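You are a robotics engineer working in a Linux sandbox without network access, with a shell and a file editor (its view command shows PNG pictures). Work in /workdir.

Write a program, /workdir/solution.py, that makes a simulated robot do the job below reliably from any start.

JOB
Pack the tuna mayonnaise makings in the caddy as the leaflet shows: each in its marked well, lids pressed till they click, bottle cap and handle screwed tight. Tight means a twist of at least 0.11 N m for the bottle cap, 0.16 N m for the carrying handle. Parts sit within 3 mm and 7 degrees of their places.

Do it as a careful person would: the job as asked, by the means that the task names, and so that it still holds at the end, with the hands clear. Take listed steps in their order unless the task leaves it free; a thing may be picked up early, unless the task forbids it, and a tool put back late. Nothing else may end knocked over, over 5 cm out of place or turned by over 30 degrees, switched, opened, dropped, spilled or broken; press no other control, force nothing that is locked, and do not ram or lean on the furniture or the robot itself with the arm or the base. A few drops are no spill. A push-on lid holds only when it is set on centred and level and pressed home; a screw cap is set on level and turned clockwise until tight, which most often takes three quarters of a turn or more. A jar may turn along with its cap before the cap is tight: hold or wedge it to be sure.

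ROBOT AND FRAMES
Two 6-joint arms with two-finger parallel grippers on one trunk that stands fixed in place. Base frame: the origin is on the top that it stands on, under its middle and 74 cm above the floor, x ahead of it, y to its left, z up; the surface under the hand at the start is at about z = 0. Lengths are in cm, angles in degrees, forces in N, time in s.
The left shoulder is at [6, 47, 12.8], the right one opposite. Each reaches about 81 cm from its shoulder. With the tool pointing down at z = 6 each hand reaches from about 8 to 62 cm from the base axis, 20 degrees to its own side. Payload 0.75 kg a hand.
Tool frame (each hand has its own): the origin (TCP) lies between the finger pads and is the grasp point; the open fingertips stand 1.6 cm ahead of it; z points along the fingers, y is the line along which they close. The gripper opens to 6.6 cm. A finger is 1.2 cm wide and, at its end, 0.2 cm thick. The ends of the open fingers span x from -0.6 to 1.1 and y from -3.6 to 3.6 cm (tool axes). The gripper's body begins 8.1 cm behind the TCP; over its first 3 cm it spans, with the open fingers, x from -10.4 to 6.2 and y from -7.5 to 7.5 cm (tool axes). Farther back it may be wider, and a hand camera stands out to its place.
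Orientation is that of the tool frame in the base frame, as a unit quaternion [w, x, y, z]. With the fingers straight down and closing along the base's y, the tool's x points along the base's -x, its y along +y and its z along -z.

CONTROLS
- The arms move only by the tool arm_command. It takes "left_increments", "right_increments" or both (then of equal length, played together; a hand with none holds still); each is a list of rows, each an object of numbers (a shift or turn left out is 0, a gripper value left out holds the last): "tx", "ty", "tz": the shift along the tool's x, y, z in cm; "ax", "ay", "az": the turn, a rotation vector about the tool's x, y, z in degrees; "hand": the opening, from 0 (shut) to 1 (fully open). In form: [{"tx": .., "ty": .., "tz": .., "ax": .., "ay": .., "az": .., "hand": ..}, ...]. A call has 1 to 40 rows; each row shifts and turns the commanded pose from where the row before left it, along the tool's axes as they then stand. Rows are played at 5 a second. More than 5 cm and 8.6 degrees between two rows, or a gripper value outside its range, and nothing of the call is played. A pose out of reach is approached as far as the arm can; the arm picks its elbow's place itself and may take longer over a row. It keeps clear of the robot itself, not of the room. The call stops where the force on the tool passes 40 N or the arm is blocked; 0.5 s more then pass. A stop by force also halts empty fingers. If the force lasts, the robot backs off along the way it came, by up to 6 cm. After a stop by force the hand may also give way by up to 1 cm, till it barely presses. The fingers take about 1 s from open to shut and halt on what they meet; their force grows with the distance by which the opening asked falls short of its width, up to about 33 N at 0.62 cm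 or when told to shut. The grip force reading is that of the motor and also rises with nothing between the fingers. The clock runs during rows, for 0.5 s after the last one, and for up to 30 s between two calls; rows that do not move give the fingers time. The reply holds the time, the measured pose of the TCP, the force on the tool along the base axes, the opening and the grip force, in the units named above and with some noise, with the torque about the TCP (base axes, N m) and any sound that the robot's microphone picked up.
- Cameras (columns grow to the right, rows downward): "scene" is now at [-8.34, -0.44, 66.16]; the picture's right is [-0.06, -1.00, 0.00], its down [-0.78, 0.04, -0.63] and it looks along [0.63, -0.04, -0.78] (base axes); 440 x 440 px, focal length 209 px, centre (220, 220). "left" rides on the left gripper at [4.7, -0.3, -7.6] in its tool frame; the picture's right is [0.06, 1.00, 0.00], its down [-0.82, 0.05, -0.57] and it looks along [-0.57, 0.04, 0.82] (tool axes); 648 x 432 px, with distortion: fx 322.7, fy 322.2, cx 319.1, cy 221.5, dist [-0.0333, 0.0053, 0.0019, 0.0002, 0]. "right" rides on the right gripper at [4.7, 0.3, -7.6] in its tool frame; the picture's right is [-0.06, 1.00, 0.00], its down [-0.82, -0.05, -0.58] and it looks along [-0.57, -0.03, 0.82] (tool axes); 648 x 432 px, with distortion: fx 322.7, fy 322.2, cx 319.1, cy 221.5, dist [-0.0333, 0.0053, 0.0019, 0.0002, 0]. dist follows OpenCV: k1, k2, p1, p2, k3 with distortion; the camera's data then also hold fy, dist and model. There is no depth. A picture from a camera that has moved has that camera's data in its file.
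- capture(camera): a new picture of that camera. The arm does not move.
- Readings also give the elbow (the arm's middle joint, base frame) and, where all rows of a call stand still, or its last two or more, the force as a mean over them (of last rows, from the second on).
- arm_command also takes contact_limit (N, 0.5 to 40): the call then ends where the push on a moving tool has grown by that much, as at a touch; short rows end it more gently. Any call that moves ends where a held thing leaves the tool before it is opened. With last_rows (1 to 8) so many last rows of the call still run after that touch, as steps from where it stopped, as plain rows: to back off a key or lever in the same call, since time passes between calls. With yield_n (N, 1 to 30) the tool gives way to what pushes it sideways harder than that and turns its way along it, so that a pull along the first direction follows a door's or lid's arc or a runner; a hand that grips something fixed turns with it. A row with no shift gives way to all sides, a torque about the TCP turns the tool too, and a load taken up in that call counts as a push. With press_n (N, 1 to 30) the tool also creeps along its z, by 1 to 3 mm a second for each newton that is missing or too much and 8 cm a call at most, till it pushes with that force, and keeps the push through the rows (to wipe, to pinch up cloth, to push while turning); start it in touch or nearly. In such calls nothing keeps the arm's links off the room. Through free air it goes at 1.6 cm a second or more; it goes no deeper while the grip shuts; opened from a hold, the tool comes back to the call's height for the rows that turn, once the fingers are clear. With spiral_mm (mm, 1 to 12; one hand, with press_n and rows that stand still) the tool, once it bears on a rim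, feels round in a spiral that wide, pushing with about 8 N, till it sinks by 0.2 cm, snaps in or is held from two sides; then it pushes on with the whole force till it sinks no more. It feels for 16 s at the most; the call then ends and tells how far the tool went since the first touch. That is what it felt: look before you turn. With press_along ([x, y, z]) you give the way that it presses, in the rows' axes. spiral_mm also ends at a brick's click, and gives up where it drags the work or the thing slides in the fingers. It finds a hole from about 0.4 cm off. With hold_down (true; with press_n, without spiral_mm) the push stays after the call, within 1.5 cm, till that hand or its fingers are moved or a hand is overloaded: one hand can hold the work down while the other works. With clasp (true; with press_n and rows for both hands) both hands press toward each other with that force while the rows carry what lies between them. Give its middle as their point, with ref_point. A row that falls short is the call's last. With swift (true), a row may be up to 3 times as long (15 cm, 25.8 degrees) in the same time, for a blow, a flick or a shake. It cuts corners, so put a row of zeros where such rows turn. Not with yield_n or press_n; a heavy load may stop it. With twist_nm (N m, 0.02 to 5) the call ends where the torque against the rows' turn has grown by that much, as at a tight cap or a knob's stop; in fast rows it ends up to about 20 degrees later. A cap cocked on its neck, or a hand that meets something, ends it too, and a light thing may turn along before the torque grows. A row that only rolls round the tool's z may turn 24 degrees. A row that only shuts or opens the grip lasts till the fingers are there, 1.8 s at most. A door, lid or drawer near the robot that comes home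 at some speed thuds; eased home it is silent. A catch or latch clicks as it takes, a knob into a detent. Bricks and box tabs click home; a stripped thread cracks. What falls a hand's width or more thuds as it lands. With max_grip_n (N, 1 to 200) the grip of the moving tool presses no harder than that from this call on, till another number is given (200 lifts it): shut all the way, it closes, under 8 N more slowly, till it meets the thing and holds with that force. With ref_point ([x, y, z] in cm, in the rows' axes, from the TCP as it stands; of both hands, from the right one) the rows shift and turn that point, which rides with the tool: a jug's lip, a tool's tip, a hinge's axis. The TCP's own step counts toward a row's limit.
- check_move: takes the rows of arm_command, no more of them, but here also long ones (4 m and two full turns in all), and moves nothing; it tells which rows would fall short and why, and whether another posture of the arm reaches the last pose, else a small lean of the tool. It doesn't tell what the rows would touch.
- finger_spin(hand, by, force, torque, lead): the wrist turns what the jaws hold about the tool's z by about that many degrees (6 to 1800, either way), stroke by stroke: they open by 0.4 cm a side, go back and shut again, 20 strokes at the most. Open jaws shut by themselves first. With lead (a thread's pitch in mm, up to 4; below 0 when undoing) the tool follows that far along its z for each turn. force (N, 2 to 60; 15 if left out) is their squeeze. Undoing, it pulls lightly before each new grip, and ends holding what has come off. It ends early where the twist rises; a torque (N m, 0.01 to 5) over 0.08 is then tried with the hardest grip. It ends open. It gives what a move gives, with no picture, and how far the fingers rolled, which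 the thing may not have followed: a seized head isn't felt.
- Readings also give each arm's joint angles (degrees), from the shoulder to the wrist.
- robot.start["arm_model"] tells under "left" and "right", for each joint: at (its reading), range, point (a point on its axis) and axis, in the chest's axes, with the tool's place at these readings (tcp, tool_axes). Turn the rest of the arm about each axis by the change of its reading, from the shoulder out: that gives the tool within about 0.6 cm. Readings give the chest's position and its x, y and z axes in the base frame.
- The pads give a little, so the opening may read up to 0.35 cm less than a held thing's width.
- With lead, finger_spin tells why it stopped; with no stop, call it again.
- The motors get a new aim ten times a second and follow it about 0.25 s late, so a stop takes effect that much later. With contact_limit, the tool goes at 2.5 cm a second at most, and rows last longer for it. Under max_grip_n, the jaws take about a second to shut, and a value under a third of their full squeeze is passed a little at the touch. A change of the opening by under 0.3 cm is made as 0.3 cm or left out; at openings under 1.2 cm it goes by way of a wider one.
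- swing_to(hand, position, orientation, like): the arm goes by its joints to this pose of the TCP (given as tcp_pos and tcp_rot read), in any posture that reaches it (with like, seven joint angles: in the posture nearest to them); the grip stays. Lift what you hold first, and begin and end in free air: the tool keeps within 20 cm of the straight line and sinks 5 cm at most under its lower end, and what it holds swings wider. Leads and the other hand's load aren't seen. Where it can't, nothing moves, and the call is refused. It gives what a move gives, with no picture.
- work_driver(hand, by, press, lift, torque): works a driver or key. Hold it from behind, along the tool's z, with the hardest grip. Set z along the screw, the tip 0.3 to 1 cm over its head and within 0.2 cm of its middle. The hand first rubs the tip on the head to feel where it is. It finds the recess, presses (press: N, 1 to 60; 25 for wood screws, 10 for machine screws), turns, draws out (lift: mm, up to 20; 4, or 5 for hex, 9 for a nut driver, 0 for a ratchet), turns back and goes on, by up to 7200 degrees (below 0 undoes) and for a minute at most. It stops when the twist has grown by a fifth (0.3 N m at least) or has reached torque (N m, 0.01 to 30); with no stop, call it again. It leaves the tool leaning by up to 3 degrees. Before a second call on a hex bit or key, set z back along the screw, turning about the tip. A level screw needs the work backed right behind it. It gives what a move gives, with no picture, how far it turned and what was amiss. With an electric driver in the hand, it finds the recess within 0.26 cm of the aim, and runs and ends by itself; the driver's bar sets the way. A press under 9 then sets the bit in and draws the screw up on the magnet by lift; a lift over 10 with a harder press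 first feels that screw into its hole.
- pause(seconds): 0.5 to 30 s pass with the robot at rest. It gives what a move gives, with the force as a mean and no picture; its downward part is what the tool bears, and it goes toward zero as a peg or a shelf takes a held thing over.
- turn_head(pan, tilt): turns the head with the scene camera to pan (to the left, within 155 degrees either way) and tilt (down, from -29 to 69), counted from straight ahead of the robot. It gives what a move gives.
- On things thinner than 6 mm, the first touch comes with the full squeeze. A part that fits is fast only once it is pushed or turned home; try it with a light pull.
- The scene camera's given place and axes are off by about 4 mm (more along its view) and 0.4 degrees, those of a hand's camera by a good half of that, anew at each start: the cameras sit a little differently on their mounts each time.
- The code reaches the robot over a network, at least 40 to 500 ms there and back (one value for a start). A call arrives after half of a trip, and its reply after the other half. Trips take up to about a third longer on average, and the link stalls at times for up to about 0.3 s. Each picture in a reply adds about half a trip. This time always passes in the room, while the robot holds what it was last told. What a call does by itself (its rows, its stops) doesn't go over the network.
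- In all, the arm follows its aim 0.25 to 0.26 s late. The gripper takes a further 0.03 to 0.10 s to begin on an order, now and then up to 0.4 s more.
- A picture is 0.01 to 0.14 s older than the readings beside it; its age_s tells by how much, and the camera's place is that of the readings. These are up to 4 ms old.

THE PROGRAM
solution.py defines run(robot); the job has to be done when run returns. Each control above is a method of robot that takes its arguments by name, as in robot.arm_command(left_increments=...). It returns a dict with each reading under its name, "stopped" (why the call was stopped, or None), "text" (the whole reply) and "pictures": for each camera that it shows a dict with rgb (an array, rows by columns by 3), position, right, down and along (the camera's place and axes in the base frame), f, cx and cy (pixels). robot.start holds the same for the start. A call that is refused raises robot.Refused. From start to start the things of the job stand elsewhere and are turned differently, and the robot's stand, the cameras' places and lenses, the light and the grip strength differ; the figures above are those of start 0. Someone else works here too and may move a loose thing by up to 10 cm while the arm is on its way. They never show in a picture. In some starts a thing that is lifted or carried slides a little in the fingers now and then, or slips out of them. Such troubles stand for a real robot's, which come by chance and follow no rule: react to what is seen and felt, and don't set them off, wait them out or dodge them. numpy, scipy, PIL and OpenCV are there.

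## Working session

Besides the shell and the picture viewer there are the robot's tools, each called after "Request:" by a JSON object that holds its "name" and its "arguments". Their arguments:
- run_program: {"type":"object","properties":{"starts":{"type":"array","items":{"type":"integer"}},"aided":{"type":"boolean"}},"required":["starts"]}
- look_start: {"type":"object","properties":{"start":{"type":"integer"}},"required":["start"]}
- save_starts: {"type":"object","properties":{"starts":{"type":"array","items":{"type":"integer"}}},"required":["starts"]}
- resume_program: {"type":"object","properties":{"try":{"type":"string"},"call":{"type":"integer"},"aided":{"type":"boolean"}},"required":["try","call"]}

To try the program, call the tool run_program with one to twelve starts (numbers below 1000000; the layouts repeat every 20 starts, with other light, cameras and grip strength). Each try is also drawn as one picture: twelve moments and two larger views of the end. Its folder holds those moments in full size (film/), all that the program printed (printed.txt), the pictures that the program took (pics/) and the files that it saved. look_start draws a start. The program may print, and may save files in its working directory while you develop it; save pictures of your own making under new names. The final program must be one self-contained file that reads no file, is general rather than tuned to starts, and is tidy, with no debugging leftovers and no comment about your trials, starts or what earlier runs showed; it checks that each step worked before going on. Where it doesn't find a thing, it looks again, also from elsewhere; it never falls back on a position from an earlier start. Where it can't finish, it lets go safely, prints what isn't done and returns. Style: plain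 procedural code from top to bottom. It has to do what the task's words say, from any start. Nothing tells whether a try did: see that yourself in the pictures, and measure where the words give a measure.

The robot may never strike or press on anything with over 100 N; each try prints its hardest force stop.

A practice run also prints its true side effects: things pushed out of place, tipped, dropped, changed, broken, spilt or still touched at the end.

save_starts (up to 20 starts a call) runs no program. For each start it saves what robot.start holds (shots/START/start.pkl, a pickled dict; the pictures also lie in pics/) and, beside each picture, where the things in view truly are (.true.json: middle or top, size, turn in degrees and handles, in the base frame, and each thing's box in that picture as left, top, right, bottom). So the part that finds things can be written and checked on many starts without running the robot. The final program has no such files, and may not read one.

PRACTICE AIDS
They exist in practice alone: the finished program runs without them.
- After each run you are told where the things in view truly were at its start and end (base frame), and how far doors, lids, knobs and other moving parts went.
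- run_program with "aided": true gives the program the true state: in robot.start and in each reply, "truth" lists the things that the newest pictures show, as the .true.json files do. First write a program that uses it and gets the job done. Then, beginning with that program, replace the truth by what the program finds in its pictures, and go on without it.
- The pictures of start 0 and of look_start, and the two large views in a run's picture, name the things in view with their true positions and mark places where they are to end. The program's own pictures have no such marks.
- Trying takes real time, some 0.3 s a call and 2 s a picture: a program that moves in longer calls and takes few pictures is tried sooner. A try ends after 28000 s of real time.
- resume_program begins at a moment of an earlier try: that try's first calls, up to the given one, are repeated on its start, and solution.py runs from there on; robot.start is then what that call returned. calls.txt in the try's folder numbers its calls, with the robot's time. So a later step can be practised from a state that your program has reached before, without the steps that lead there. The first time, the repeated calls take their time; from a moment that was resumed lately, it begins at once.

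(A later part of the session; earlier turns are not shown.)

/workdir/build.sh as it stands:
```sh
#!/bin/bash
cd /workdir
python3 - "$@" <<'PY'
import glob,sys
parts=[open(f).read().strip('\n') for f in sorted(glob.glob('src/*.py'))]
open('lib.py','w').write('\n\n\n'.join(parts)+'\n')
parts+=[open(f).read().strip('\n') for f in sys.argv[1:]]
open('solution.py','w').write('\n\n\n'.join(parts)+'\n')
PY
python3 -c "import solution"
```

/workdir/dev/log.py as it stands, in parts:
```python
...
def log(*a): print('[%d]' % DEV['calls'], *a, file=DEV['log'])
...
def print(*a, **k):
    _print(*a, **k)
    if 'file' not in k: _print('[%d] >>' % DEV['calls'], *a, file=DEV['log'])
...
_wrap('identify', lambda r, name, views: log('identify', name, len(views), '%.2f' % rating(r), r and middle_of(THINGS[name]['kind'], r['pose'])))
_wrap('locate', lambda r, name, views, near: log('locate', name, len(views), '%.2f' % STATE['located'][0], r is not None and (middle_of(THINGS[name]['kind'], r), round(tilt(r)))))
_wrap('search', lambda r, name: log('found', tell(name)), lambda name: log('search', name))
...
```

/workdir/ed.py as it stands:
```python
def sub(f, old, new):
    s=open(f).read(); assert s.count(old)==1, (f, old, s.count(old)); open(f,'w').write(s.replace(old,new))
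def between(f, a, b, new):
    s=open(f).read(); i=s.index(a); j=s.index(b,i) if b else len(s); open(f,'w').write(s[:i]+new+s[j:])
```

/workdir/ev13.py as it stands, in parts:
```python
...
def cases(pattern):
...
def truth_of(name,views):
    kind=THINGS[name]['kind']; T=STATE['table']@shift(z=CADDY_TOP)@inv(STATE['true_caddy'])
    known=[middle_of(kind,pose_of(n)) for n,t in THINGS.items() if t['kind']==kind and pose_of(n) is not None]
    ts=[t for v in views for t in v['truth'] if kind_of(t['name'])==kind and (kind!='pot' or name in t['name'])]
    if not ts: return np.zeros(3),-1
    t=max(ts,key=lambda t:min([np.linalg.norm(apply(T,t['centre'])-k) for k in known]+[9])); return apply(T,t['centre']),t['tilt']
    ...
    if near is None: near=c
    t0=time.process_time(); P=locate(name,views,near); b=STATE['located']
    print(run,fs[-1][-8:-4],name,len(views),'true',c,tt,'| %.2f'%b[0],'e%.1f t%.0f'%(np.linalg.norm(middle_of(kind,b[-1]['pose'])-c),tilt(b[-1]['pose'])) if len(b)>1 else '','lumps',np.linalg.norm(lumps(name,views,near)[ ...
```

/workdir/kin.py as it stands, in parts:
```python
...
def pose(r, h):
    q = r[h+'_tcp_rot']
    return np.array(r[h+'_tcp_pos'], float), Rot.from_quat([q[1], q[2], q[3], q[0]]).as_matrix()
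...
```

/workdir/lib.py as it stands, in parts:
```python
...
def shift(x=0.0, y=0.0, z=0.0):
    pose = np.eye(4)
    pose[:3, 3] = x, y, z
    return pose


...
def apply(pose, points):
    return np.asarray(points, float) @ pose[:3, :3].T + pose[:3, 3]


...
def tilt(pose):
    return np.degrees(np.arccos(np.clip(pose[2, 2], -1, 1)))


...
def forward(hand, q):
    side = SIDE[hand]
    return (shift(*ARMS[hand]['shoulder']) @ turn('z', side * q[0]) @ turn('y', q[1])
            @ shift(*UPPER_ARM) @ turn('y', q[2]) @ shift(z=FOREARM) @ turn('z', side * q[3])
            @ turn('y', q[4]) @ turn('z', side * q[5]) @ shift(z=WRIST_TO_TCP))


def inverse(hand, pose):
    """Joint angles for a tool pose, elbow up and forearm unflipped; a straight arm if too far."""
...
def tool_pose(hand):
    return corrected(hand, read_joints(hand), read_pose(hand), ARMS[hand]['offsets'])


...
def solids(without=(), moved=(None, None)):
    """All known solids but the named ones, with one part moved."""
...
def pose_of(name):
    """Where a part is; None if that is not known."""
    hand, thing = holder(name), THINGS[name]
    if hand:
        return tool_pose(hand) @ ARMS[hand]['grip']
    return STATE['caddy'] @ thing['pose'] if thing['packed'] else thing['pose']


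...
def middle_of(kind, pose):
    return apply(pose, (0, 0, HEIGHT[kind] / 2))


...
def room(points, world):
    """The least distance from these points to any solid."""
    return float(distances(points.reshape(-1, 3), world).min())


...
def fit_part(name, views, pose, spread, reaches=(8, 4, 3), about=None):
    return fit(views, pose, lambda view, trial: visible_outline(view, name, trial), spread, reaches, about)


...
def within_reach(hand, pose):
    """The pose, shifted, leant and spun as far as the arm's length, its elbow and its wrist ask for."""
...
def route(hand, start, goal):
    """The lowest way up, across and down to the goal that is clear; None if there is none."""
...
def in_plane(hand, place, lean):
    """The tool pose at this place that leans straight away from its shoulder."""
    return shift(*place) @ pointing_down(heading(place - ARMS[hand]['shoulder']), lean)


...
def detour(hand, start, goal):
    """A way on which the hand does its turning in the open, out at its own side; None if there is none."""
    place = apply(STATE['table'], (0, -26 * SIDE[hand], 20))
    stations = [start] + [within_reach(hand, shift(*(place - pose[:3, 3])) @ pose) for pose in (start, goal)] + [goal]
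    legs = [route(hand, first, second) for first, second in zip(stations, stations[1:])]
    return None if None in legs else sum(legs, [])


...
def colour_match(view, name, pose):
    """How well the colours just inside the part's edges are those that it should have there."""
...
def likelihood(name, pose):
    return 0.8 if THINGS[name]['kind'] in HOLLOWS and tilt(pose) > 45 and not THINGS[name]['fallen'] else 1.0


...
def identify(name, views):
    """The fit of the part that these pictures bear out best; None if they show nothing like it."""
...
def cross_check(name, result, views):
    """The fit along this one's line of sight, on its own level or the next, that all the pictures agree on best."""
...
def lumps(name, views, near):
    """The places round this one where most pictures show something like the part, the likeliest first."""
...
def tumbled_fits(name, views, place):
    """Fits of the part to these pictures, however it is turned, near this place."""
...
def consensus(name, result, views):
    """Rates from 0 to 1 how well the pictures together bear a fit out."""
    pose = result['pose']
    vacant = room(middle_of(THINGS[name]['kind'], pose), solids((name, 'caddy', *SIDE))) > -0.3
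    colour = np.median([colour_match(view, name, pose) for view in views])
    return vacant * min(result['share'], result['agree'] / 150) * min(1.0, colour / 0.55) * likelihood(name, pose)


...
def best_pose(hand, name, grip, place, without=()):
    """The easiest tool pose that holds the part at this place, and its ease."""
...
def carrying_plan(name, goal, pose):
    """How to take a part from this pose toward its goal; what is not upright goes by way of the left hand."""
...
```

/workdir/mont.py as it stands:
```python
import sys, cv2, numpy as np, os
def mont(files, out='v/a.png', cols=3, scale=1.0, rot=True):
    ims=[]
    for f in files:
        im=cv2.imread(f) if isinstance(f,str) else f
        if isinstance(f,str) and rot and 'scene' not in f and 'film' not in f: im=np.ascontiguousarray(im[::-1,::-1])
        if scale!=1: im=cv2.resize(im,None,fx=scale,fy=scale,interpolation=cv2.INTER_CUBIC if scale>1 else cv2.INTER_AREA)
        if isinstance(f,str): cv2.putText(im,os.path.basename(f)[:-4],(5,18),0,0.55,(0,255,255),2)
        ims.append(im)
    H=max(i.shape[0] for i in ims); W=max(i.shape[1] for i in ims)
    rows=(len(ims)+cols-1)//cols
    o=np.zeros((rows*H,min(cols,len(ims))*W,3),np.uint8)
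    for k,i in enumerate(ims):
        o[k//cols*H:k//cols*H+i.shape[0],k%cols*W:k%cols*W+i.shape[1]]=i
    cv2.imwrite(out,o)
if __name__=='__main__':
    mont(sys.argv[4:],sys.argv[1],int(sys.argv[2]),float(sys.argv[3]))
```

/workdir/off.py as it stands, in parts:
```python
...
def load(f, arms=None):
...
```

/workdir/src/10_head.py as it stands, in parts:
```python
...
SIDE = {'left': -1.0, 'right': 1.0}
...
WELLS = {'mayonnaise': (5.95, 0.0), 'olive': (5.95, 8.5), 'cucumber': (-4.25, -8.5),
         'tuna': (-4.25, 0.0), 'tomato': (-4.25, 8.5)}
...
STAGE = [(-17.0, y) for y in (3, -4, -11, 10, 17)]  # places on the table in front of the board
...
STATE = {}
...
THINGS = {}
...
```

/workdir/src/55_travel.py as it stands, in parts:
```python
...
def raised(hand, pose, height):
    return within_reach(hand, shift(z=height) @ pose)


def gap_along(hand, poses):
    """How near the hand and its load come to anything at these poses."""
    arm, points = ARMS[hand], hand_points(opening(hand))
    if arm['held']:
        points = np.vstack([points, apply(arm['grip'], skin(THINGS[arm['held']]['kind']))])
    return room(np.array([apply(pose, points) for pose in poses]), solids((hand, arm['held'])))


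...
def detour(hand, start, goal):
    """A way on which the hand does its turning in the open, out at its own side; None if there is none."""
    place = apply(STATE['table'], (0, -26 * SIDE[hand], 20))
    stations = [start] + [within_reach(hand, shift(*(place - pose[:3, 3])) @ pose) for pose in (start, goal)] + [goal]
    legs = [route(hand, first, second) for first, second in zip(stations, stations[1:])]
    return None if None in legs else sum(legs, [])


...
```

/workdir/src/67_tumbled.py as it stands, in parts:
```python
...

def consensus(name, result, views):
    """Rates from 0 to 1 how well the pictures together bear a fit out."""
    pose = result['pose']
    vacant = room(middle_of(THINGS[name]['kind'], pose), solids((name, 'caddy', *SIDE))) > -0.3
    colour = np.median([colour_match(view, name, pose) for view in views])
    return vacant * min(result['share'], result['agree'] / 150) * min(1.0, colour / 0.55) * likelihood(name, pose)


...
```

```bash
cd /workdir && cat > ev15.py <<'E'
from ev13 import *
def per_view(name,result,views):
    P=result['pose']; about=shift(*middle_of(THINGS[name]['kind'],P))
    R=[fit_part(name,[v],P,(0.12,0.12,0.12,0,0,0),(5,3),about) for v in views]
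    a=sum(r['agree'] for r in R); n=sum(r['visible'] for r in R)
    return a,a/max(n,1),np.median([colour_match(v,name,r['pose']) for v,r in zip(views,R)])
for run,name,fs in cases(sys.argv[1]):
    views=[load(f) for f in fs]; kind=THINGS[name]['kind']; near=THINGS[name]['last seen']; c,tt=truth_of(name,views)
    resting=identify(name,views); fits=[cross_check(name,resting,views)] if resting else []
    for p in lumps(name,views,near)[:3]: fits+=tumbled_fits(name,views,p)
    rows=[]
    for r in fits:
        e=np.linalg.norm(middle_of(kind,r['pose'])-c); dt=min(abs(tilt(r['pose'])-tt),abs(180-tilt(r['pose'])-tt))
        cls='T' if e<0.5 and dt<8 else 'N' if e<3 else 'F'
        a,s,col=per_view(name,r,views); vac=room(middle_of(kind,r['pose']),solids((name,'caddy',*SIDE)))>-0.3
        rows.append((cls,consensus(name,r,views),vac*min(s,a/(40*len(views)))*min(1,col/0.55),a,s,col))
    print(run[4:],name,' | '.join('%s %.2f %.2f (%d %.2f %.2f)'%(k,max(r[1] for r in rows if r[0]==k),*max(r[2:] for r in rows if r[0]==k)) for k in 'TNF' if any(r[0]==k for r in rows)),flush=True)
E
export OMP_NUM_THREADS=1; (python3 ev15.py '037_*' > f1.txt &) ; python3 ev15.py '038_*'; cat f1.txt
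```

```text
start126 lid 4 T 0.89 0.90 (316 0.90 0.96) | N 0.56 0.61 (220 0.61 0.81) | F 0.16 0.14 (39 0.14 0.57)
start126 cap F 0.13 0.13 (21 0.33 0.65)
start127 tuna T 0.61 0.84 (223 0.84 0.92)
start127 lid 2 T 0.77 0.92 (453 0.92 0.86) | N 0.31 0.34 (144 0.34 0.89) | F 0.25 0.28 (97 0.28 0.55)
start128 lid 2 T 0.70 0.80 (327 0.80 0.97) | N 0.57 0.59 (244 0.59 0.94) | F 0.27 0.28 (66 0.28 0.55)
start128 lid 4 T 0.55 0.59 (271 0.59 0.92) | N 0.54 0.57 (254 0.57 0.94) | F 0.11 0.12 (50 0.12 0.69)
start129 cucumber T 0.81 0.92 (214 0.92 0.76) | N 0.37 0.40 (125 0.40 0.62)
start129 tomato T 0.59 0.71 (252 0.71 0.83) | N 0.30 0.33 (127 0.33 0.74)
start130 cucumber T 0.76 0.79 (242 0.79 0.87)
start130 tuna T 0.83 0.83 (260 0.83 0.88) | N 0.36 0.38 (118 0.41 0.51) | F 0.12 0.11 (17 0.52 1.00)
start130 lid 1 T 0.93 0.93 (454 0.93 0.91) | N 0.46 0.49 (225 0.49 0.83) | F 0.34 0.37 (171 0.37 0.87)
start131 tuna T 0.69 0.77 (213 0.77 0.98) | N 0.43 0.47 (106 0.47 0.77) | F 0.00 0.00 (13 0.17 0.00)
start120 tomato T 0.78 0.88 (225 0.88 0.91) | N 0.34 0.37 (93 0.37 0.85) | F 0.00 0.00 (10 0.08 0.00)
start121 mayonnaise T 0.74 0.81 (273 0.82 0.54) | F 0.39 0.36 (58 0.59 0.65)
start121 cucumber T 0.89 0.92 (143 0.92 0.83) | N 0.43 0.44 (93 0.44 0.58)
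start122 cucumber T 0.74 0.81 (108 0.81 0.92) | N 0.49 0.51 (64 0.51 0.63)
start123 mayonnaise T 0.43 0.74 (318 0.78 0.52) | N 0.05 0.06 (83 0.20 0.16) | F 0.25 0.26 (41 0.41 1.00)
start123 cucumber T 0.60 0.72 (321 0.77 0.51) | N 0.28 0.34 (169 0.42 0.44)
start125 olive T 0.87 0.97 (254 0.97 0.84) | N 0.28 0.28 (98 0.30 0.53)
start125 cucumber T 0.80 0.83 (227 0.83 0.89)
start125 tuna T 0.73 0.74 (224 0.74 0.79) | N 0.27 0.32 (102 0.32 0.56) | F 0.23 0.24 (39 0.42 1.00)
```

```bash
cd /workdir && python3 - <<'E'
from ed import sub, between
s=open('src/67_tumbled.py').read()
i=s.index('def consensus(')
open('src/67_tumbled.py','w').write(s[:i]+'''def consensus(name, pose, views):
    """Rates from 0 to 1 how well the pictures, each with some play for its camera, bear this pose out."""
    middle = middle_of(THINGS[name]['kind'], pose)
    fits = [fit_part(name, [view], pose, (0.12, 0.12, 0.12, 0, 0, 0), (5, 3), shift(*middle)) for view in views]
    share = sum(result['agree'] for result in fits) / max(sum(result['visible'] for result in fits), 40 * len(views))
    colour = np.median([colour_match(view, name, result['pose']) for view, result in zip(views, fits)])
    vacant = room(middle, solids((name, 'caddy', *SIDE))) > -0.3
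    return vacant * share * min(1.0, colour / 0.55) * likelihood(name, pose)


def locate(name, views, near):
    """The part's pose near this place, at rest in the usual way or any other; None if the pictures do not show it."""
    resting, best, most = identify(name, views), None, 0.52
    trials = [cross_check(name, resting, views)] if resting else []
    for place in [None, *lumps(name, views, near)[:4]]:
        for trial in trials if place is None else tumbled_fits(name, views, place):
            score = consensus(name, trial['pose'], views) + 0.03 * (place is None)
            if score > most:
                best, most = trial['pose'], score
        if most > 0.77:
            break
    return best
''')
sub('dev/log.py',"""log('locate', name, len(views), '%.2f' % STATE['located'][0], r is not None and""","""log('locate', name, len(views), r is not None and '%.2f' % consensus(name, r, views), r is not None and""")
sub('ev13.py',"""P=locate(name,views,near); b=STATE['located']""","""P=locate(name,views,near); b=(consensus(name,P,views),{'pose':P}) if P is not None else (0,)""")
E
./build.sh dev/log.py dev/drop.py; export OMP_NUM_THREADS=1; python3 ev13.py '038_start12[67]' ; python3 - <<'E'
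from off import *
v=load('runs/038_start129/views/0302.pkl')
spot=apply(STATE['table'],(*STAGE[0],0)); goal=in_plane('left', spot+(0,0,13),0)
p=detour('left',tool_pose('left'),goal); print(p and len(p))
v=load('runs/038_start129/views/0288.pkl')
c=carrying_plan('tomato',(STATE['caddy']@shift(*WELLS['tomato'],-1.8),()),pose_of('tomato')); print(c['ease'],tilt(c['grip']),inverse('left',best_pose('left','tomato',c['grip'],pose_of('tomato'))[0]))
E
```

```text
038_start126 0276 lid 4 4 true [ 28.42 -23.2    1.8 ] 180 | 0.90 e0.1 t180 lumps [ 2.  27.3 11.9 14.9] 1s
038_start126 0526 cap 4 true [-71.36  33.66 -72.5 ] 91 | 0.00  lumps [150.4 148.3 151.9 154.4] 8s
038_start127 0169 tuna 4 true [ 25.93 -23.88   3.6 ] 180 | 0.84 e0.3 t179 lumps [0.5] 4s
038_start127 0288 lid 2 4 true [37.33  5.66  7.1 ] 0 | 0.92 e0.1 t2 lumps [ 1.9  9.2 12.7 16. ] 7s
None
6.194850194108234 37.0 [ 87.54  57.4   39.85 -21.18 113.57 -35.37]
```

```bash
cd /workdir && python3 - <<'E'
from off import *
v=load('runs/038_start129/views/0302.pkl'); hand='left'
spot=apply(STATE['table'],(*STAGE[0],0)); goal=in_plane('left', spot+(0,0,13),0); start=tool_pose(hand)
for P in ((0,26,20),(0,14,22),(-2,8,24),(8,20,24)):
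    place = apply(STATE['table'], P)
    stations = [start] + [within_reach(hand, shift(*(place - pose[:3, 3])) @ pose) for pose in (start, goal)] + [goal]
    print(P,[route(hand,a,b) is not None for a,b in zip(stations,stations[1:])],[inverse(hand,s) for s in stations[1:3]])
E
```

```text
(0, 26, 20) [False, True, True] [array([ 30.47, -18.92, 122.49,  29.08,  50.49, 126.64]), array([ 42.8 ,  -1.39,  97.03,   0.  ,  84.36, -36.51])]
(0, 14, 22) [False, True, True] [array([ 48.75,  -5.04, 104.88,  16.87,  46.85, 150.58]), array([ 54.25,  16.49,  69.45,   0.  ,  94.07, -25.06])]
(-2, 8, 24) [False, True, True] [array([ 57.33,   1.21,  93.73,   9.56,  49.68, 163.19]), array([ 60.34,  27.28,  48.69,   0.  , 104.04, -18.96])]
(8, 20, 24) [False, True, True] [array([ 32.23,  -1.51,  96.99,  25.5 ,  56.9 , 133.16]), array([ 41.43,  19.06,  61.75,   0.  ,  99.19, -37.87])]
```

```bash
cd /workdir && python3 - <<'E'
from ed import sub, between
sub('src/55_travel.py','''    place = apply(STATE['table'], (0, -26 * SIDE[hand], 20))
    stations = [start] + [within_reach(hand, shift(*(place - pose[:3, 3])) @ pose) for pose in (start, goal)] + [goal]
''','''    aside = [forward(hand, np.r_[20.0, inverse(hand, pose)[1:]]) for pose in (start, goal)]
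    stations = [start, *(raised(hand, pose, max(18 - pose[2, 3], 0)) for pose in aside), goal]
''')
E
./build.sh dev/log.py dev/drop.py; python3 - <<'E'
from off import *
for f in ('038_start129/views/0302','038_start131/views/0214'):
    v=load(f'runs/{f}.pkl'); hand='left'
    spot=apply(STATE['table'],(*STAGE[0],0)); goal=in_plane('left', spot+(0,0,13),0); start=tool_pose(hand)
    p=detour('left',tool_pose('left'),goal); print(p and len(p), p and gap_along(hand,p))
E
```

```text
96 3.654566764831543
77 3.742785930633545
```

Request:
{"name": "run_program", "arguments": {"starts": [132,133,134,135,136,137,138,139], "aided": true}}

```text
start 132: the program ran to its end; ended at 1124 s after 617 calls; force stops 0; side effects: none; picture: runs/039_start132/film.png
truly, at the start (base frame, cm): red tomato pot middle [32.0, 16.0, 3.6], turned -90.0 degrees; yellow tuna pot middle [40.2, -22.3, 3.6], turned 23.0 degrees; green cucumber pot middle [32.7, 29.1, 3.6], turned -176.0 degrees; purple olive pot middle [29.3, -27.3, 3.6], turned -58.0 degrees; blue mayonnaise pot middle [40.0, 16.0, 3.6], turned -90.0 degrees; lemon juice bottle middle [44.4, 32.2, 5.5], turned 131.0 degrees; pot lid middle [51.4, -34.2, 1.7], turned -4.0 degrees; pot lid middle [28.0, -35.8, 1.8], turned 96.0 degrees; pot lid middle [52.5, 31.5, 1.4], turned 99.0 degrees; pot lid middle [48.2, 3.6, 1.8], turned 66.0 degrees; pot lid middle [48.3, -19.5, 1.8], turned -175.0 degrees; bottle cap middle [42.7, -40.8, 2.1], turned 162.0 degrees; carrying handle middle [47.7, -5.0, 2.4], turned -116.0 degrees; wooden caddy middle [31.8, -3.0, 3.4], turned -90.0 degrees; makings board middle [36.0, -3.0, 1.4], turned -90.0 degrees; caddy leaflet middle [63.0, -3.0, 13.3], turned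 -90.0 degrees
truly, at the end (base frame, cm): red tomato pot middle [27.5, 5.4, 4.8], turned -99.0 degrees; yellow tuna pot middle [27.5, -3.1, 4.8], turned 44.0 degrees; green cucumber pot middle [27.5, -11.6, 4.8], turned 143.0 degrees; purple olive pot middle [37.6, 5.4, 4.8], turned -40.0 degrees; blue mayonnaise pot middle [37.7, -3.1, 4.8], turned -110.0 degrees; lemon juice bottle middle [37.8, -11.5, 6.7], turned 178.0 degrees; pot lid middle [27.5, 5.4, 7.0], turned 57.0 degrees; pot lid middle [37.7, -3.1, 7.0], turned 116.0 degrees; pot lid middle [37.6, 5.4, 7.0], turned 70.0 degrees; pot lid middle [27.5, -3.1, 7.0], turned 36.0 degrees; pot lid middle [27.5, -11.6, 7.0], turned -155.0 degrees; bottle cap middle [37.8, -11.5, 10.5], turned -155.0 degrees; carrying handle middle [32.7, -7.3, 10.9], turned 63.0 degrees; small orange t-shirt middle [17.2, 71.8, 3.2], its own corners (two of the hem, then the upper outer ends) [[25.1, 72.3, 0.1], [17.9, 71.5, 0.1], [12.2, 81.7, 0.1], [22.6, 64.1, 0.1]], the middle of its top edge [8.8, 74.1, 0.5], 20% lying open; wooden caddy middle [31.8, -3.1, 3.4], turned -90.0 degrees
Setback: the mayonnaise is not where it was.
Setback: test drop.
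The caddy is packed.

start 133: the program ran to its end; ended at 1341 s after 640 calls; force stops 0; side effects: none; picture: runs/039_start133/film.png
truly, at the start (base frame, cm): red tomato pot middle [28.8, 15.5, 3.6], turned 72.0 degrees; yellow tuna pot middle [22.8, -32.5, 3.6], turned -70.0 degrees; green cucumber pot middle [48.2, 34.1, 3.6], turned -37.0 degrees; purple olive pot middle [22.5, -24.3, 3.6], turned 32.0 degrees; blue mayonnaise pot middle [45.6, 4.5, 3.6], turned 6.0 degrees; lemon juice bottle middle [39.5, 20.4, 5.5], turned -110.0 degrees; pot lid middle [33.9, -23.5, 1.8], turned -165.0 degrees; pot lid middle [48.6, -35.8, 1.8], turned -109.0 degrees; pot lid middle [55.6, 25.9, 0.6], turned 100.0 degrees; pot lid middle [46.8, 24.8, 1.8], turned 89.0 degrees; pot lid middle [47.7, -19.3, 1.8], turned 105.0 degrees; bottle cap middle [33.1, -37.8, 2.1], turned -53.0 degrees; carrying handle middle [47.8, -6.8, 2.5], turned -63.0 degrees; wooden caddy middle [31.8, -3.0, 3.4], turned -90.0 degrees; makings board middle [36.0, -3.0, 1.4], turned -90.0 degrees; caddy leaflet middle [63.0, -3.0, 13.3], turned -90.0 degrees
truly, at the end (base frame, cm): red tomato pot middle [27.4, 5.5, 4.8], turned 60.0 degrees; yellow tuna pot middle [27.5, -2.9, 4.8], turned -50.0 degrees; green cucumber pot middle [27.5, -11.5, 4.8], turned -87.0 degrees; purple olive pot middle [37.7, 5.5, 4.8], turned 42.0 degrees; blue mayonnaise pot middle [37.7, -3.1, 4.8], turned -27.0 degrees; lemon juice bottle middle [37.7, -11.5, 6.7], turned 177.0 degrees; pot lid middle [27.5, -11.5, 7.0], turned -146.0 degrees; pot lid middle [27.4, 5.5, 7.0], turned -126.0 degrees; pot lid middle [27.5, -2.9, 7.0], turned -165.0 degrees; pot lid middle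 [37.7, 5.5, 7.0], turned 38.0 degrees; pot lid middle [37.7, -3.1, 7.0], turned 136.0 degrees; bottle cap middle [37.7, -11.5, 10.5], turned -28.0 degrees; carrying handle middle [52.5, -5.9, 1.6], turned 176.0 degrees; small orange t-shirt middle [17.2, 71.8, 3.2], its own corners (two of the hem, then the upper outer ends) [[25.1, 72.3, 0.1], [17.9, 71.5, 0.1], [12.2, 81.7, 0.1], [22.6, 64.1, 0.1]], the middle of its top edge [8.8, 74.1, 0.5], 20% lying open; wooden caddy middle [31.8, -2.9, 3.4], turned -90.0 degrees
Setback: test drop.
Setback: test drop.
Setback: the handle is not where it was.
Setback: no hand can get at the handle.
Setback: no hand can get at the handle.
Setback: no hand can get at the handle.
Setback: the right hand has no room at the handle.
Setback: no hand can get at the handle.
Setback: no hand can get at the handle.
Setback: no hand can get at the handle.
Setback: no hand can get at the handle.
Setback: no hand can get at the handle.
Not done: the handle on its stud.

start 134: the program ran to its end; ended at 1552 s after 791 calls; force stops 0; side effects: none; picture: runs/039_start134/film.png
truly, at the start (base frame, cm): red tomato pot middle [28.7, 20.8, 3.6], turned 151.0 degrees; yellow tuna pot middle [23.0, -27.6, 3.6], turned 14.0 degrees; green cucumber pot middle [33.8, 32.5, 3.6], turned 27.0 degrees; purple olive pot middle [44.4, -39.9, 3.6], turned -105.0 degrees; blue mayonnaise pot middle [40.3, 17.5, 3.6], turned 138.0 degrees; lemon juice bottle middle [57.7, 28.2, 2.1], turned 94.0 degrees; pot lid middle [50.8, -30.1, 1.8], turned -20.0 degrees; pot lid middle [31.5, -20.8, 1.8], turned -19.0 degrees; pot lid middle [40.0, 25.0, 1.8], turned -90.0 degrees; pot lid middle [46.1, -5.2, 1.8], turned 170.0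 degrees; pot lid middle [47.8, -22.0, 1.8], turned -90.0 degrees; bottle cap middle [35.6, -35.4, 2.1], turned 120.0 degrees; carrying handle middle [48.8, 7.1, 2.5], turned 18.0 degrees; wooden caddy middle [31.7, -3.0, 3.4], turned -90.0 degrees; makings board middle [36.0, -3.0, 1.4], turned -90.0 degrees; caddy leaflet middle [63.0, -3.0, 13.3], turned -90.0 degrees
truly, at the end (base frame, cm): red tomato pot middle [27.4, 5.5, 4.8], turned -160.0 degrees; yellow tuna pot middle [27.5, -3.1, 4.8], turned 57.0 degrees; green cucumber pot middle [27.5, -11.6, 4.8], turned -11.0 degrees; purple olive pot middle [37.8, 5.3, 4.8], turned -55.0 degrees; blue mayonnaise pot middle [37.7, -3.2, 4.8], turned 118.0 degrees; lemon juice bottle middle [37.6, -11.7, 6.7], turned 177.0 degrees; pot lid middle [27.4, 5.5, 7.0], turned -39.0 degrees; pot lid middle [37.7, -3.2, 7.0], turned -40.0 degrees; pot lid middle [37.8, 5.3, 7.0], turned -110.0 degrees; pot lid middle [27.5, -3.1, 7.0], turned 71.0 degrees; pot lid middle [27.5, -11.6, 7.0], turned -71.0 degrees; bottle cap middle [37.6, -11.7, 10.5], turned -109.0 degrees; carrying handle middle [32.5, -7.4, 10.9], turned -16.0 degrees; small orange t-shirt middle [17.2, 71.8, 3.2], its own corners (two of the hem, then the upper outer ends) [[25.1, 72.3, 0.1], [17.9, 71.5, 0.1], [12.3, 81.7, 0.1], [22.7, 64.1, 0.1]], the middle of its top edge [8.8, 74.1, 0.5], 20% lying open
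Setback: test drop.
Setback: test drop.
Setback: test drop.
Setback: test drop.
Setback: test drop.
Setback: the cap does not go on its thread.
Setback: there is no free place for the cap.
Setback: test drop.
The caddy is packed.

start 135: the program ran to its end; ended at 1514 s after 713 calls; force stops 0; side effects: none; picture: runs/039_start135/film.png
truly, at the start (base frame, cm): red tomato pot middle [37.0, 34.9, 3.6], turned 6.0 degrees; yellow tuna pot middle [24.0, -30.4, 3.6], turned -172.0 degrees; green cucumber pot middle [31.8, 18.4, 3.6], turned -73.0 degrees; purple olive pot middle [26.7, -21.4, 3.6], turned -132.0 degrees; blue mayonnaise pot middle [47.3, 2.2, 3.6], turned 74.0 degrees; lemon juice bottle middle [50.1, 31.8, 5.5], turned -139.0 degrees; pot lid middle [35.5, -21.2, 1.8], turned 124.0 degrees; pot lid middle [30.0, -40.7, 1.8], turned -63.0 degrees; pot lid middle [40.0, 25.0, 1.8], turned -90.0 degrees; pot lid middle [43.8, 15.1, 1.8], turned 159.0 degrees; pot lid middle [48.1, -24.6, 1.8], turned 56.0 degrees; bottle cap middle [31.9, -31.8, 2.1], turned 95.0 degrees; carrying handle middle [47.2, -10.0, 7.7], turned -90.0 degrees; wooden caddy middle [31.8, -3.0, 3.4], turned -90.0 degrees; makings board middle [36.0, -3.0, 1.4], turned -90.0 degrees; caddy leaflet middle [63.0, -3.0, 13.3], turned -90.0 degrees
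truly, at the end (base frame, cm): red tomato pot middle [27.6, 5.4, 4.8], turned -33.0 degrees; yellow tuna pot middle [27.5, -3.2, 4.8], turned -153.0 degrees; green cucumber pot middle [27.4, -11.7, 4.8], turned -92.0 degrees; purple olive pot middle [37.8, 5.4, 4.8], turned -122.0 degrees; blue mayonnaise pot middle [37.7, -3.2, 4.8], turned 65.0 degrees; lemon juice bottle middle [37.7, -11.6, 6.7], turned -92.0 degrees; pot lid middle [27.4, -11.7, 7.0], turned -131.0 degrees; pot lid middle [27.5, -3.2, 7.0], turned -13.0 degrees; pot lid middle [37.8, 5.4, 7.0], turned 36.0 degrees; pot lid middle [27.6, 5.4, 7.0], turned 131.0 degrees; pot lid middle [37.7, -3.2, 7.0], turned 38.0 degrees; bottle cap middle [37.7, -11.6, 10.5], turned 114.0 degrees; carrying handle middle [32.6, -7.3, 10.9], turned -64.0 degrees; small orange t-shirt middle [17.2, 71.8, 3.2], its own corners (two of the hem, then the upper outer ends) [[25.1, 72.3, 0.1], [17.9, 71.5, 0.1], [12.2, 81.7, 0.1], [22.6, 64.1, 0.1]], the middle of its top edge [8.8, 74.1, 0.5], 20% lying open
Setback: test drop.
Setback: test drop.
Setback: the lid 3 is not where it was.
Setback: test drop.
The caddy is packed.

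start 136: the program ran to its end; ended at 1910 s after 892 calls; force stops 0; side effects: none; picture: runs/039_start136/film.png
truly, at the start (base frame, cm): red tomato pot middle [29.5, 16.9, 3.6], turned -145.0 degrees; yellow tuna pot middle [29.4, -22.9, 3.6], turned 64.0 degrees; green cucumber pot middle [31.6, 30.4, 3.6], turned 129.0 degrees; purple olive pot middle [39.8, -30.3, 3.6], turned -1.0 degrees; blue mayonnaise pot middle [47.8, 2.5, 3.6], turned 166.0 degrees; lemon juice bottle middle [53.9, 26.6, 4.3], turned -176.0 degrees; pot lid middle [47.4, -39.4, 1.8], turned -94.0 degrees; pot lid middle [47.3, -30.0, 1.8], turned -8.0 degrees; pot lid middle [41.7, 24.7, 1.8], turned -109.0 degrees; pot lid middle [41.7, 14.8, 1.8], turned -179.0 degrees; pot lid middle [38.9, -39.2, 1.8], turned -47.0 degrees; bottle cap middle [46.8, -17.1, 2.1], turned 10.0 degrees; carrying handle middle [50.1, 12.2, 2.3], turned -27.0 degrees; wooden caddy middle [31.7, -3.0, 3.4], turned -90.0 degrees; makings board middle [36.0, -3.0, 1.4], turned -90.0 degrees; caddy leaflet middle [63.0, -3.0, 13.3], turned -90.0 degrees
truly, at the end (base frame, cm): red tomato pot middle [27.6, 5.3, 4.8], turned -157.0 degrees; yellow tuna pot middle [27.6, -3.2, 4.8], turned 115.0 degrees; green cucumber pot middle [27.5, -11.7, 4.8], turned 86.0 degrees; purple olive pot middle [37.8, 5.3, 4.8], turned 19.0 degrees; blue mayonnaise pot middle [37.7, -3.3, 4.8], turned 155.0 degrees; lemon juice bottle middle [37.7, -11.8, 6.7], turned 177.0 degrees; pot lid middle [27.5, -11.7, 7.0], turned -43.0 degrees; pot lid middle [27.6, -3.2, 7.0], turned 144.0 degrees; pot lid middle [37.8, 5.3, 7.0], turned -130.0 degrees; pot lid middle [27.6, 5.3, 7.0], turned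 -170.0 degrees; pot lid middle [37.7, -3.3, 7.0], turned -29.0 degrees; bottle cap middle [37.7, -11.8, 10.5], turned 24.0 degrees; carrying handle middle [32.6, -7.5, 10.9], turned 107.0 degrees; small orange t-shirt middle [17.2, 71.8, 3.2], its own corners (two of the hem, then the upper outer ends) [[25.1, 72.3, 0.1], [17.9, 71.5, 0.1], [12.3, 81.7, 0.1], [22.7, 64.1, 0.1]], the middle of its top edge [8.8, 74.1, 0.5], 20% lying open; wooden caddy middle [31.8, -3.2, 3.4], turned -90.0 degrees
Setback: the olive is not where it was.
Setback: the right hand was stopped in row 5 (right hand): the held thing left the tool; the commanded pose is now the measured one.
Setback: test drop.
Setback: the right hand has no room at the lid 2.
Setback: test drop.
Setback: test drop.
The caddy is packed.

start 137: the program ran to its end; ended at 1530 s after 769 calls; force stops 0; side effects: none; picture: runs/039_start137/film.png
truly, at the start (base frame, cm): red tomato pot middle [46.1, 28.3, 3.6], turned -121.0 degrees; yellow tuna pot middle [25.3, -38.1, 3.6], turned -161.0 degrees; green cucumber pot middle [28.2, 10.1, 3.6], turned 85.0 degrees; purple olive pot middle [22.5, -26.0, 3.6], turned 60.0 degrees; blue mayonnaise pot middle [47.2, 17.6, 3.6], turned -94.0 degrees; lemon juice bottle middle [47.8, -6.4, 5.5], turned -100.0 degrees; pot lid middle [40.0, -27.0, 1.8], turned -90.0 degrees; pot lid middle [40.8, -39.2, 1.8], turned 93.0 degrees; pot lid middle [37.1, 21.8, 1.8], turned 100.0 degrees; pot lid middle [47.8, 8.5, 1.8], turned -91.0 degrees; pot lid middle [47.8, -27.0, 1.8], turned -90.0 degrees; bottle cap middle [30.8, -25.1, 2.1], turned 57.0 degrees; carrying handle middle [38.8, 12.1, 2.5], turned -11.0 degrees; wooden caddy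 middle [31.7, -8.0, 3.4], turned -90.0 degrees; makings board middle [36.0, -8.0, 1.4], turned -90.0 degrees; caddy leaflet middle [63.0, -8.0, 13.3], turned -90.0 degrees
truly, at the end (base frame, cm): red tomato pot middle [27.5, 0.3, 4.8], turned -152.0 degrees; yellow tuna pot middle [27.5, -8.0, 4.8], turned -122.0 degrees; green cucumber pot middle [27.4, -16.7, 4.8], turned 63.0 degrees; purple olive pot middle [37.7, 0.4, 4.8], turned 69.0 degrees; blue mayonnaise pot middle [37.8, -8.2, 4.8], turned -115.0 degrees; lemon juice bottle middle [37.7, -16.6, 6.7], turned 177.0 degrees; pot lid middle [27.5, 0.3, 7.0], turned -71.0 degrees; pot lid middle [27.4, -16.7, 7.0], turned 132.0 degrees; pot lid middle [37.7, 0.4, 7.0], turned 80.0 degrees; pot lid middle [27.5, -8.0, 7.0], turned -123.0 degrees; pot lid middle [37.8, -8.2, 7.0], turned 4.0 degrees; bottle cap middle [37.7, -16.6, 10.5], turned 4.0 degrees; carrying handle middle [32.6, -12.4, 10.9], turned 129.0 degrees; small orange t-shirt middle [17.2, 66.8, 3.2], its own corners (two of the hem, then the upper outer ends) [[25.1, 67.3, 0.1], [17.9, 66.5, 0.1], [12.3, 76.7, 0.1], [22.7, 59.1, 0.1]], the middle of its top edge [8.8, 69.1, 0.5], 20% lying open; wooden caddy middle [31.8, -8.1, 3.4], turned -90.0 degrees; makings board middle [36.0, -8.0, 1.4], turned -90.0 degrees
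Setback: test drop.
Setback: the cap is not where it was.
Setback: test drop.
Setback: the cap is not where it was.
Setback: test drop.
The caddy is packed.

start 138: the program ran to its end; ended at 1460 s after 679 calls; force stops 0; side effects: none; picture: runs/039_start138/film.png
truly, at the start (base frame, cm): red tomato pot middle [29.0, 14.7, 3.6], turned -145.0 degrees; yellow tuna pot middle [22.8, -29.4, 3.6], turned -48.0 degrees; green cucumber pot middle [32.5, 22.7, 3.6], turned -69.0 degrees; purple olive pot middle [24.3, -21.3, 3.6], turned -41.0 degrees; blue mayonnaise pot middle [40.3, 17.5, 3.6], turned 71.0 degrees; lemon juice bottle middle [37.6, 31.3, 5.5], turned -89.0 degrees; pot lid middle [47.9, -38.5, 1.8], turned -60.0 degrees; pot lid middle [48.0, -13.3, 1.8], turned 170.0 degrees; pot lid middle [45.5, 27.7, 1.8], turned 23.0 degrees; pot lid middle [46.0, 7.0, 1.8], turned 86.0 degrees; pot lid middle [35.3, -36.9, 1.8], turned 159.0 degrees; bottle cap middle [43.2, -30.9, 2.1], turned 172.0 degrees; carrying handle middle [46.4, -1.0, 2.5], turned -119.0 degrees; wooden caddy middle [31.8, -3.0, 3.4], turned -90.0 degrees; makings board middle [36.0, -3.0, 1.4], turned -90.0 degrees; caddy leaflet middle [63.0, -3.0, 13.3], turned -90.0 degrees
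truly, at the end (base frame, cm): red tomato pot middle [27.7, 5.4, 4.8], turned -145.0 degrees; yellow tuna pot middle [27.6, -3.0, 4.8], turned -38.0 degrees; green cucumber pot middle [27.5, -11.5, 4.8], turned -97.0 degrees; purple olive pot middle [37.8, 5.3, 4.8], turned -31.0 degrees; blue mayonnaise pot middle [37.7, -3.2, 4.8], turned 53.0 degrees; lemon juice bottle middle [37.8, -11.6, 6.7], turned 88.0 degrees; pot lid middle [37.7, -3.2, 7.0], turned -71.0 degrees; pot lid middle [27.5, -11.5, 7.0], turned 144.0 degrees; pot lid middle [37.8, 5.3, 7.0], turned 44.0 degrees; pot lid middle [27.7, 5.4, 7.0], turned 45.0 degrees; pot lid middle [27.6, -3.0, 7.0], turned -153.0 degrees; bottle cap middle [37.8, -11.6, 10.5], turned -159.0 degrees; carrying handle middle [32.7, -7.3, 10.9], turned 104.0 degrees; small orange t-shirt middle [17.2, 71.8, 3.2], its own corners (two of the hem, then the upper outer ends) [[25.1, 72.3, 0.1], [17.9, 71.5, 0.1], [12.2, 81.7, 0.1], [22.6, 64.1, 0.1]], the middle of its top edge [8.8, 74.1, 0.5], 20% lying open; wooden caddy middle [31.8, -3.1, 3.4], turned -90.0 degrees
Setback: test drop.
Setback: test drop.
Setback: test drop.
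The caddy is packed.

start 139: the program ran to its end; ended at 2939 s after 1313 calls; force stops 0; side effects: none; picture: runs/039_start139/film.png
truly, at the start (base frame, cm): red tomato pot middle [44.7, 28.6, 3.6], turned -32.0 degrees; yellow tuna pot middle [22.0, -27.0, 3.6], turned 124.0 degrees; green cucumber pot middle [29.4, 26.4, 3.6], turned 67.0 degrees; purple olive pot middle [26.6, -43.3, 3.6], turned 157.0 degrees; blue mayonnaise pot middle [45.9, 10.5, 3.6], turned -71.0 degrees; lemon juice bottle middle [55.2, 25.9, 4.3], turned 94.0 degrees; pot lid middle [40.9, -34.2, 1.8], turned 94.0 degrees; pot lid middle [48.8, -43.6, 1.8], turned 97.0 degrees; pot lid middle [46.9, 18.0, 1.8], turned -88.0 degrees; pot lid middle [48.1, 0.7, 1.8], turned 66.0 degrees; pot lid middle [36.2, -43.3, 1.8], turned 78.0 degrees; bottle cap middle [29.3, -34.0, 2.1], turned -163.0 degrees; carrying handle middle [48.2, -9.8, 2.4], turned -42.0 degrees; wooden caddy middle [31.7, -8.0, 3.4], turned -90.0 degrees; makings board middle [36.0, -8.0, 1.4], turned -90.0 degrees; caddy leaflet middle [63.3, -9.5, 13.3], turned -90.0 degrees
truly, at the end (base frame, cm): red tomato pot middle [27.5, 0.4, 4.8], turned -77.0 degrees; yellow tuna pot middle [27.5, -8.0, 4.8], turned -40.0 degrees; green cucumber pot middle [27.3, -16.7, 4.8], turned -93.0 degrees; purple olive pot middle [37.7, 0.4, 4.8], turned -154.0 degrees; blue mayonnaise pot middle [37.7, -8.1, 4.8], turned -92.0 degrees; lemon juice bottle middle [37.6, -16.6, 6.7], turned -93.0 degrees; pot lid middle [27.3, -16.7, 7.0], turned 127.0 degrees; pot lid middle [27.5, 0.4, 7.0], turned 96.0 degrees; pot lid middle [37.7, 0.4, 7.0], turned -110.0 degrees; pot lid middle [27.5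, -8.0, 7.0], turned 35.0 degrees; pot lid middle [37.7, -8.1, 7.0], turned 127.0 degrees; bottle cap middle [37.6, -16.6, 10.5], turned -86.0 degrees; carrying handle middle [32.5, -12.4, 10.9], turned 157.0 degrees; small orange t-shirt middle [17.2, 66.8, 3.2], its own corners (two of the hem, then the upper outer ends) [[25.1, 67.3, 0.1], [17.9, 66.5, 0.1], [12.3, 76.7, 0.1], [22.7, 59.1, 0.1]], the middle of its top edge [8.8, 69.1, 0.5], 20% lying open; wooden caddy middle [31.7, -8.1, 3.4], turned -91.0 degrees; makings board middle [36.1, -8.0, 1.4], turned -90.0 degrees
Setback: test drop.
Setback: the tuna was not found.
Setback: the tuna was not found.
Setback: the tuna was not found.
Setback: the tuna was not found.
Setback: the tuna was not found.
Setback: the tuna has shifted.
Setback: the right hand has no room at the tuna.
Setback: test drop.
Setback: test drop.
Setback: test drop.
Setback: test drop.
Setback: test drop.
The caddy is packed.
```

```bash
cd /workdir; echo "### 133"; awk '/== screw_on handle/{f=1} f' runs/039_start133/log.txt | grep -v "identify .* 1 0" | cut -c1-150 | head -42; echo "### 139"; awk '/== pack_in_well tuna/{f=1} /== pack_in_well tomato/{f=0} f' runs/039_start139/log.txt | grep -v "identify .* 1 0.[0-3]\|regroup" | cut -c1-150 | head -70
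```

```text
### 133
[537] == screw_on handle stud cpu 76 t 993
[537] pick right handle lean 90
[541] LOSE 6/0.07/0.07 handle true [52.5, -5.9, 1.6] t84 | err [-4.65 -0.98  0.73] tilt 85.9
[541] >> Setback: the handle is not where it was.
[541] -- regroup
[544] search handle
[553] identify handle 4 0.85 [51.81 -6.18  1.43]
[553] locate handle 4 0.86 (array([51.65, -6.24,  1.55]), 85)
[553] found handle true [52.5, -5.9, 1.6] t84 | err [-0.06  0.04 -0.05] tilt 85.0
[553] LOSE 6/0.07/0.07 handle true [52.5, -5.9, 1.6] t84 | err [-0.06  0.04 -0.05] tilt 85.0
[553] >> Setback: no hand can get at the handle.
[553] -- regroup
[557] search handle
[566] identify handle 4 0.82 [51.89 -6.25  1.27]
[566] locate handle 4 0.89 (array([51.62, -6.01,  1.71]), 84)
[566] found handle true [52.5, -5.9, 1.6] t84 | err [-0.1   0.27  0.11] tilt 84.3
[566] LOSE 6/0.07/0.07 handle true [52.5, -5.9, 1.6] t84 | err [-0.1   0.27  0.11] tilt 84.3
[566] >> Setback: no hand can get at the handle.
[566] -- regroup
[567] search handle
[577] identify handle 4 0.85 [51.96 -6.2   1.23]
[577] locate handle 4 0.91 (array([51.6 , -5.99,  1.7 ]), 84)
[577] found handle true [52.5, -5.9, 1.6] t84 | err [-0.12  0.29  0.1 ] tilt 84.2
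[577] LOSE 6/0.07/0.07 handle true [52.5, -5.9, 1.6] t84 | err [-0.12  0.29  0.1 ] tilt 84.2
[577] >> Setback: no hand can get at the handle.
[577] -- regroup
[578] search handle
[588] identify handle 4 0.82 [51.91 -6.25  1.24]
[588] locate handle 4 0.89 (array([51.58, -6.04,  1.75]), 84)
[588] found handle true [52.5, -5.9, 1.6] t84 | err [-0.14  0.24  0.15] tilt 84.1
[588] pick right handle lean 90
[592] look 92/0.84/0.84 handle true [52.5, -5.9, 1.6] t84 | err [-0.1   0.07  0.12] tilt 83.8
[592] >> Setback: the right hand has no room at the handle.
[592] -- regroup
[596] LOSE 92/0.84/0.84 handle true [52.5, -5.9, 1.6] t84 | err [-0.1   0.07  0.12] tilt 83.8
[596] >> Setback: no hand can get at the handle.
[596] -- regroup
[597] search handle
[606] identify handle 4 0.81 [51.93 -6.24  1.25]
[606] locate handle 4 0.87 (array([51.64, -6.13,  1.62]), 84)
[606] found handle true [52.5, -5.9, 1.6] t84 | err [-0.08  0.15  0.02] tilt 84.2
[606] LOSE 92/0.84/0.84 handle true [52.5, -5.9, 1.6] t84 | err [-0.08  0.15  0.02] tilt 84.2
### 139
[145] == pack_in_well tuna cpu 33 t 303
[145] pick right tuna lean 0
[149] look 72/0.69/0.69 tuna true [22.0, -27.0, 3.6] t0 | err [-0.07  0.02 -0.37] tilt 0.2
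[152] look 61/0.59/0.59 tuna true [22.0, -27.0, 3.6] t0 | err [-0.08  0.05 -0.23] tilt 0.2
[155] squeeze 4.7 [1.1, 1.8, -0.5] 12.5
[155] closed 4.7 q [ 52.8  -8.3 134.6  -1.   52.2   1.2]
[157] grip 51/0.72/0.00 tuna true [21.9, -27.3, 6.3] t1 | err [-0.13 -0.01 -0.18] tilt 1.2
[158] DROP tuna [ 24.09 -17.82  10.1 ]
[159] >> Setback: test drop.
[160] LOSE 51/0.72/0.00 tuna true [21.9, -27.3, 6.3] t1 | err [2.77 9.55 6.18] tilt 0.7
[162] search tuna
[171] identify tuna 4 0.46 [ 19.25 -46.49   2.67]
[171] locate tuna 4 False False
[211] identify tuna 1 0.45 [ 18.62 -46.54   2.44]
[246] >> Setback: the tuna was not found.
[248] search tuna
[257] identify tuna 4 0.47 [ 19.86 -44.17   3.8 ]
[257] locate tuna 4 False False
[332] >> Setback: the tuna was not found.
[333] search tuna
[343] identify tuna 4 0.45 [ 19.92 -43.97   3.81]
[343] locate tuna 4 False False
[383] identify tuna 1 0.40 [ 18.49 -46.49   2.37]
[418] >> Setback: the tuna was not found.
[419] search tuna
[429] identify tuna 4 0.44 [ 19.86 -44.19   3.78]
[429] locate tuna 4 False False
[448] identify tuna 1 0.41 [ 18.63 -46.4    3.61]
[469] identify tuna 1 0.41 [ 18.61 -46.57   2.4 ]
[504] >> Setback: the tuna was not found.
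[506] search tuna
[515] identify tuna 4 0.44 [ 19.88 -44.25   3.8 ]
[515] locate tuna 4 False False
[555] identify tuna 1 0.46 [ 18.68 -46.58   2.43]
[590] >> Setback: the tuna was not found.
[591] search tuna
[601] identify tuna 4 0.45 [ 19.97 -44.21   3.79]
[601] locate tuna 4 False False
[618] identify tuna 1 0.43 [ 18.86 -47.17   2.41]
[620] identify tuna 1 0.47 [ 18.65 -46.71   3.6 ]
[641] identify tuna 1 0.55 [ 18.81 -46.78   2.42]
[644] identify tuna 1 0.52 [ 18.45 -46.53   2.36]
[644] locate tuna 1 0.55 (array([ 18.41, -46.53,   2.29]), 89)
[644] found tuna true [19.6, -46.7, 3.1] t114 | err [-0.84  0.14 -0.81] tilt 88.7
[644] pick right tuna lean 90
[648] look 41/0.39/0.39 tuna true [19.6, -46.7, 3.1] t114 | err [-0.84  0.29 -0.61] tilt 83.2
[663] look 77/0.83/0.83 tuna true [19.6, -46.7, 3.1] t114 | err [-0.26  0.14 -0.05] tilt 68.6
[663] >> Setback: the tuna has shifted.
[666] pick right tuna lean 30
[670] look 72/0.76/0.76 tuna true [19.6, -46.7, 3.1] t114 | err [-0.26  0.1  -0.02] tilt 66.9
[673] look 55/0.74/0.74 tuna true [19.6, -46.7, 3.1] t114 | err [-0.28  0.09 -0.02] tilt 66.4
[675] squeeze 4.7 [1.9, -0.5, -0.5] 11.5
[675] closed 4.7 q [  -5.     2.9  135.5    2.8   79.7 -145.9]
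[677] grip 38/0.69/0.00 tuna true [19.6, -46.6, 6.0] t116 | err [-0.25  0.11 -0.04] tilt 66.3
[677] reversed True
[677] -- put_down right
[677] >> Setback: the right hand has no room at the tuna.
[679] -- set_aside right
[679] -- put_down right
[681] grip 31/0.89/0.00 tuna true [15.2, -5.5, 4.2] t175 | err [0.04 0.3  0.18] tilt 178.8
[685] look 43/0.66/0.66 tuna true [14.9, -5.4, 2.4] t180 | err [ 0.15  0.05 -0.1 ] tilt 178.2
[686] pick left tuna lean 143
[689] look 71/0.91/0.91 tuna true [14.9, -5.4, 2.4] t180 | err [ 0.08 -0.04 -0.03] tilt 179.6
[694] look 59/0.98/0.98 tuna true [14.9, -5.4, 2.4] t180 | err [ 0.1  -0.05  0.01] tilt 179.2
[697] squeeze 4.72 [-0.4, 1.2, -0.3] 11.9
[697] closed 4.72 q [ 73.4  25.  100.7  43.9  28.1 105.5]
[699] grip 35/1.00/0.00 tuna true [14.6, -5.1, 4.6] t179 | err [ 0.08 -0.05 -0.05] tilt 179.5
[699] reversed False
[699] -- hand_over tuna
[705] passing 58/0.55/0.00 tilt 33
```

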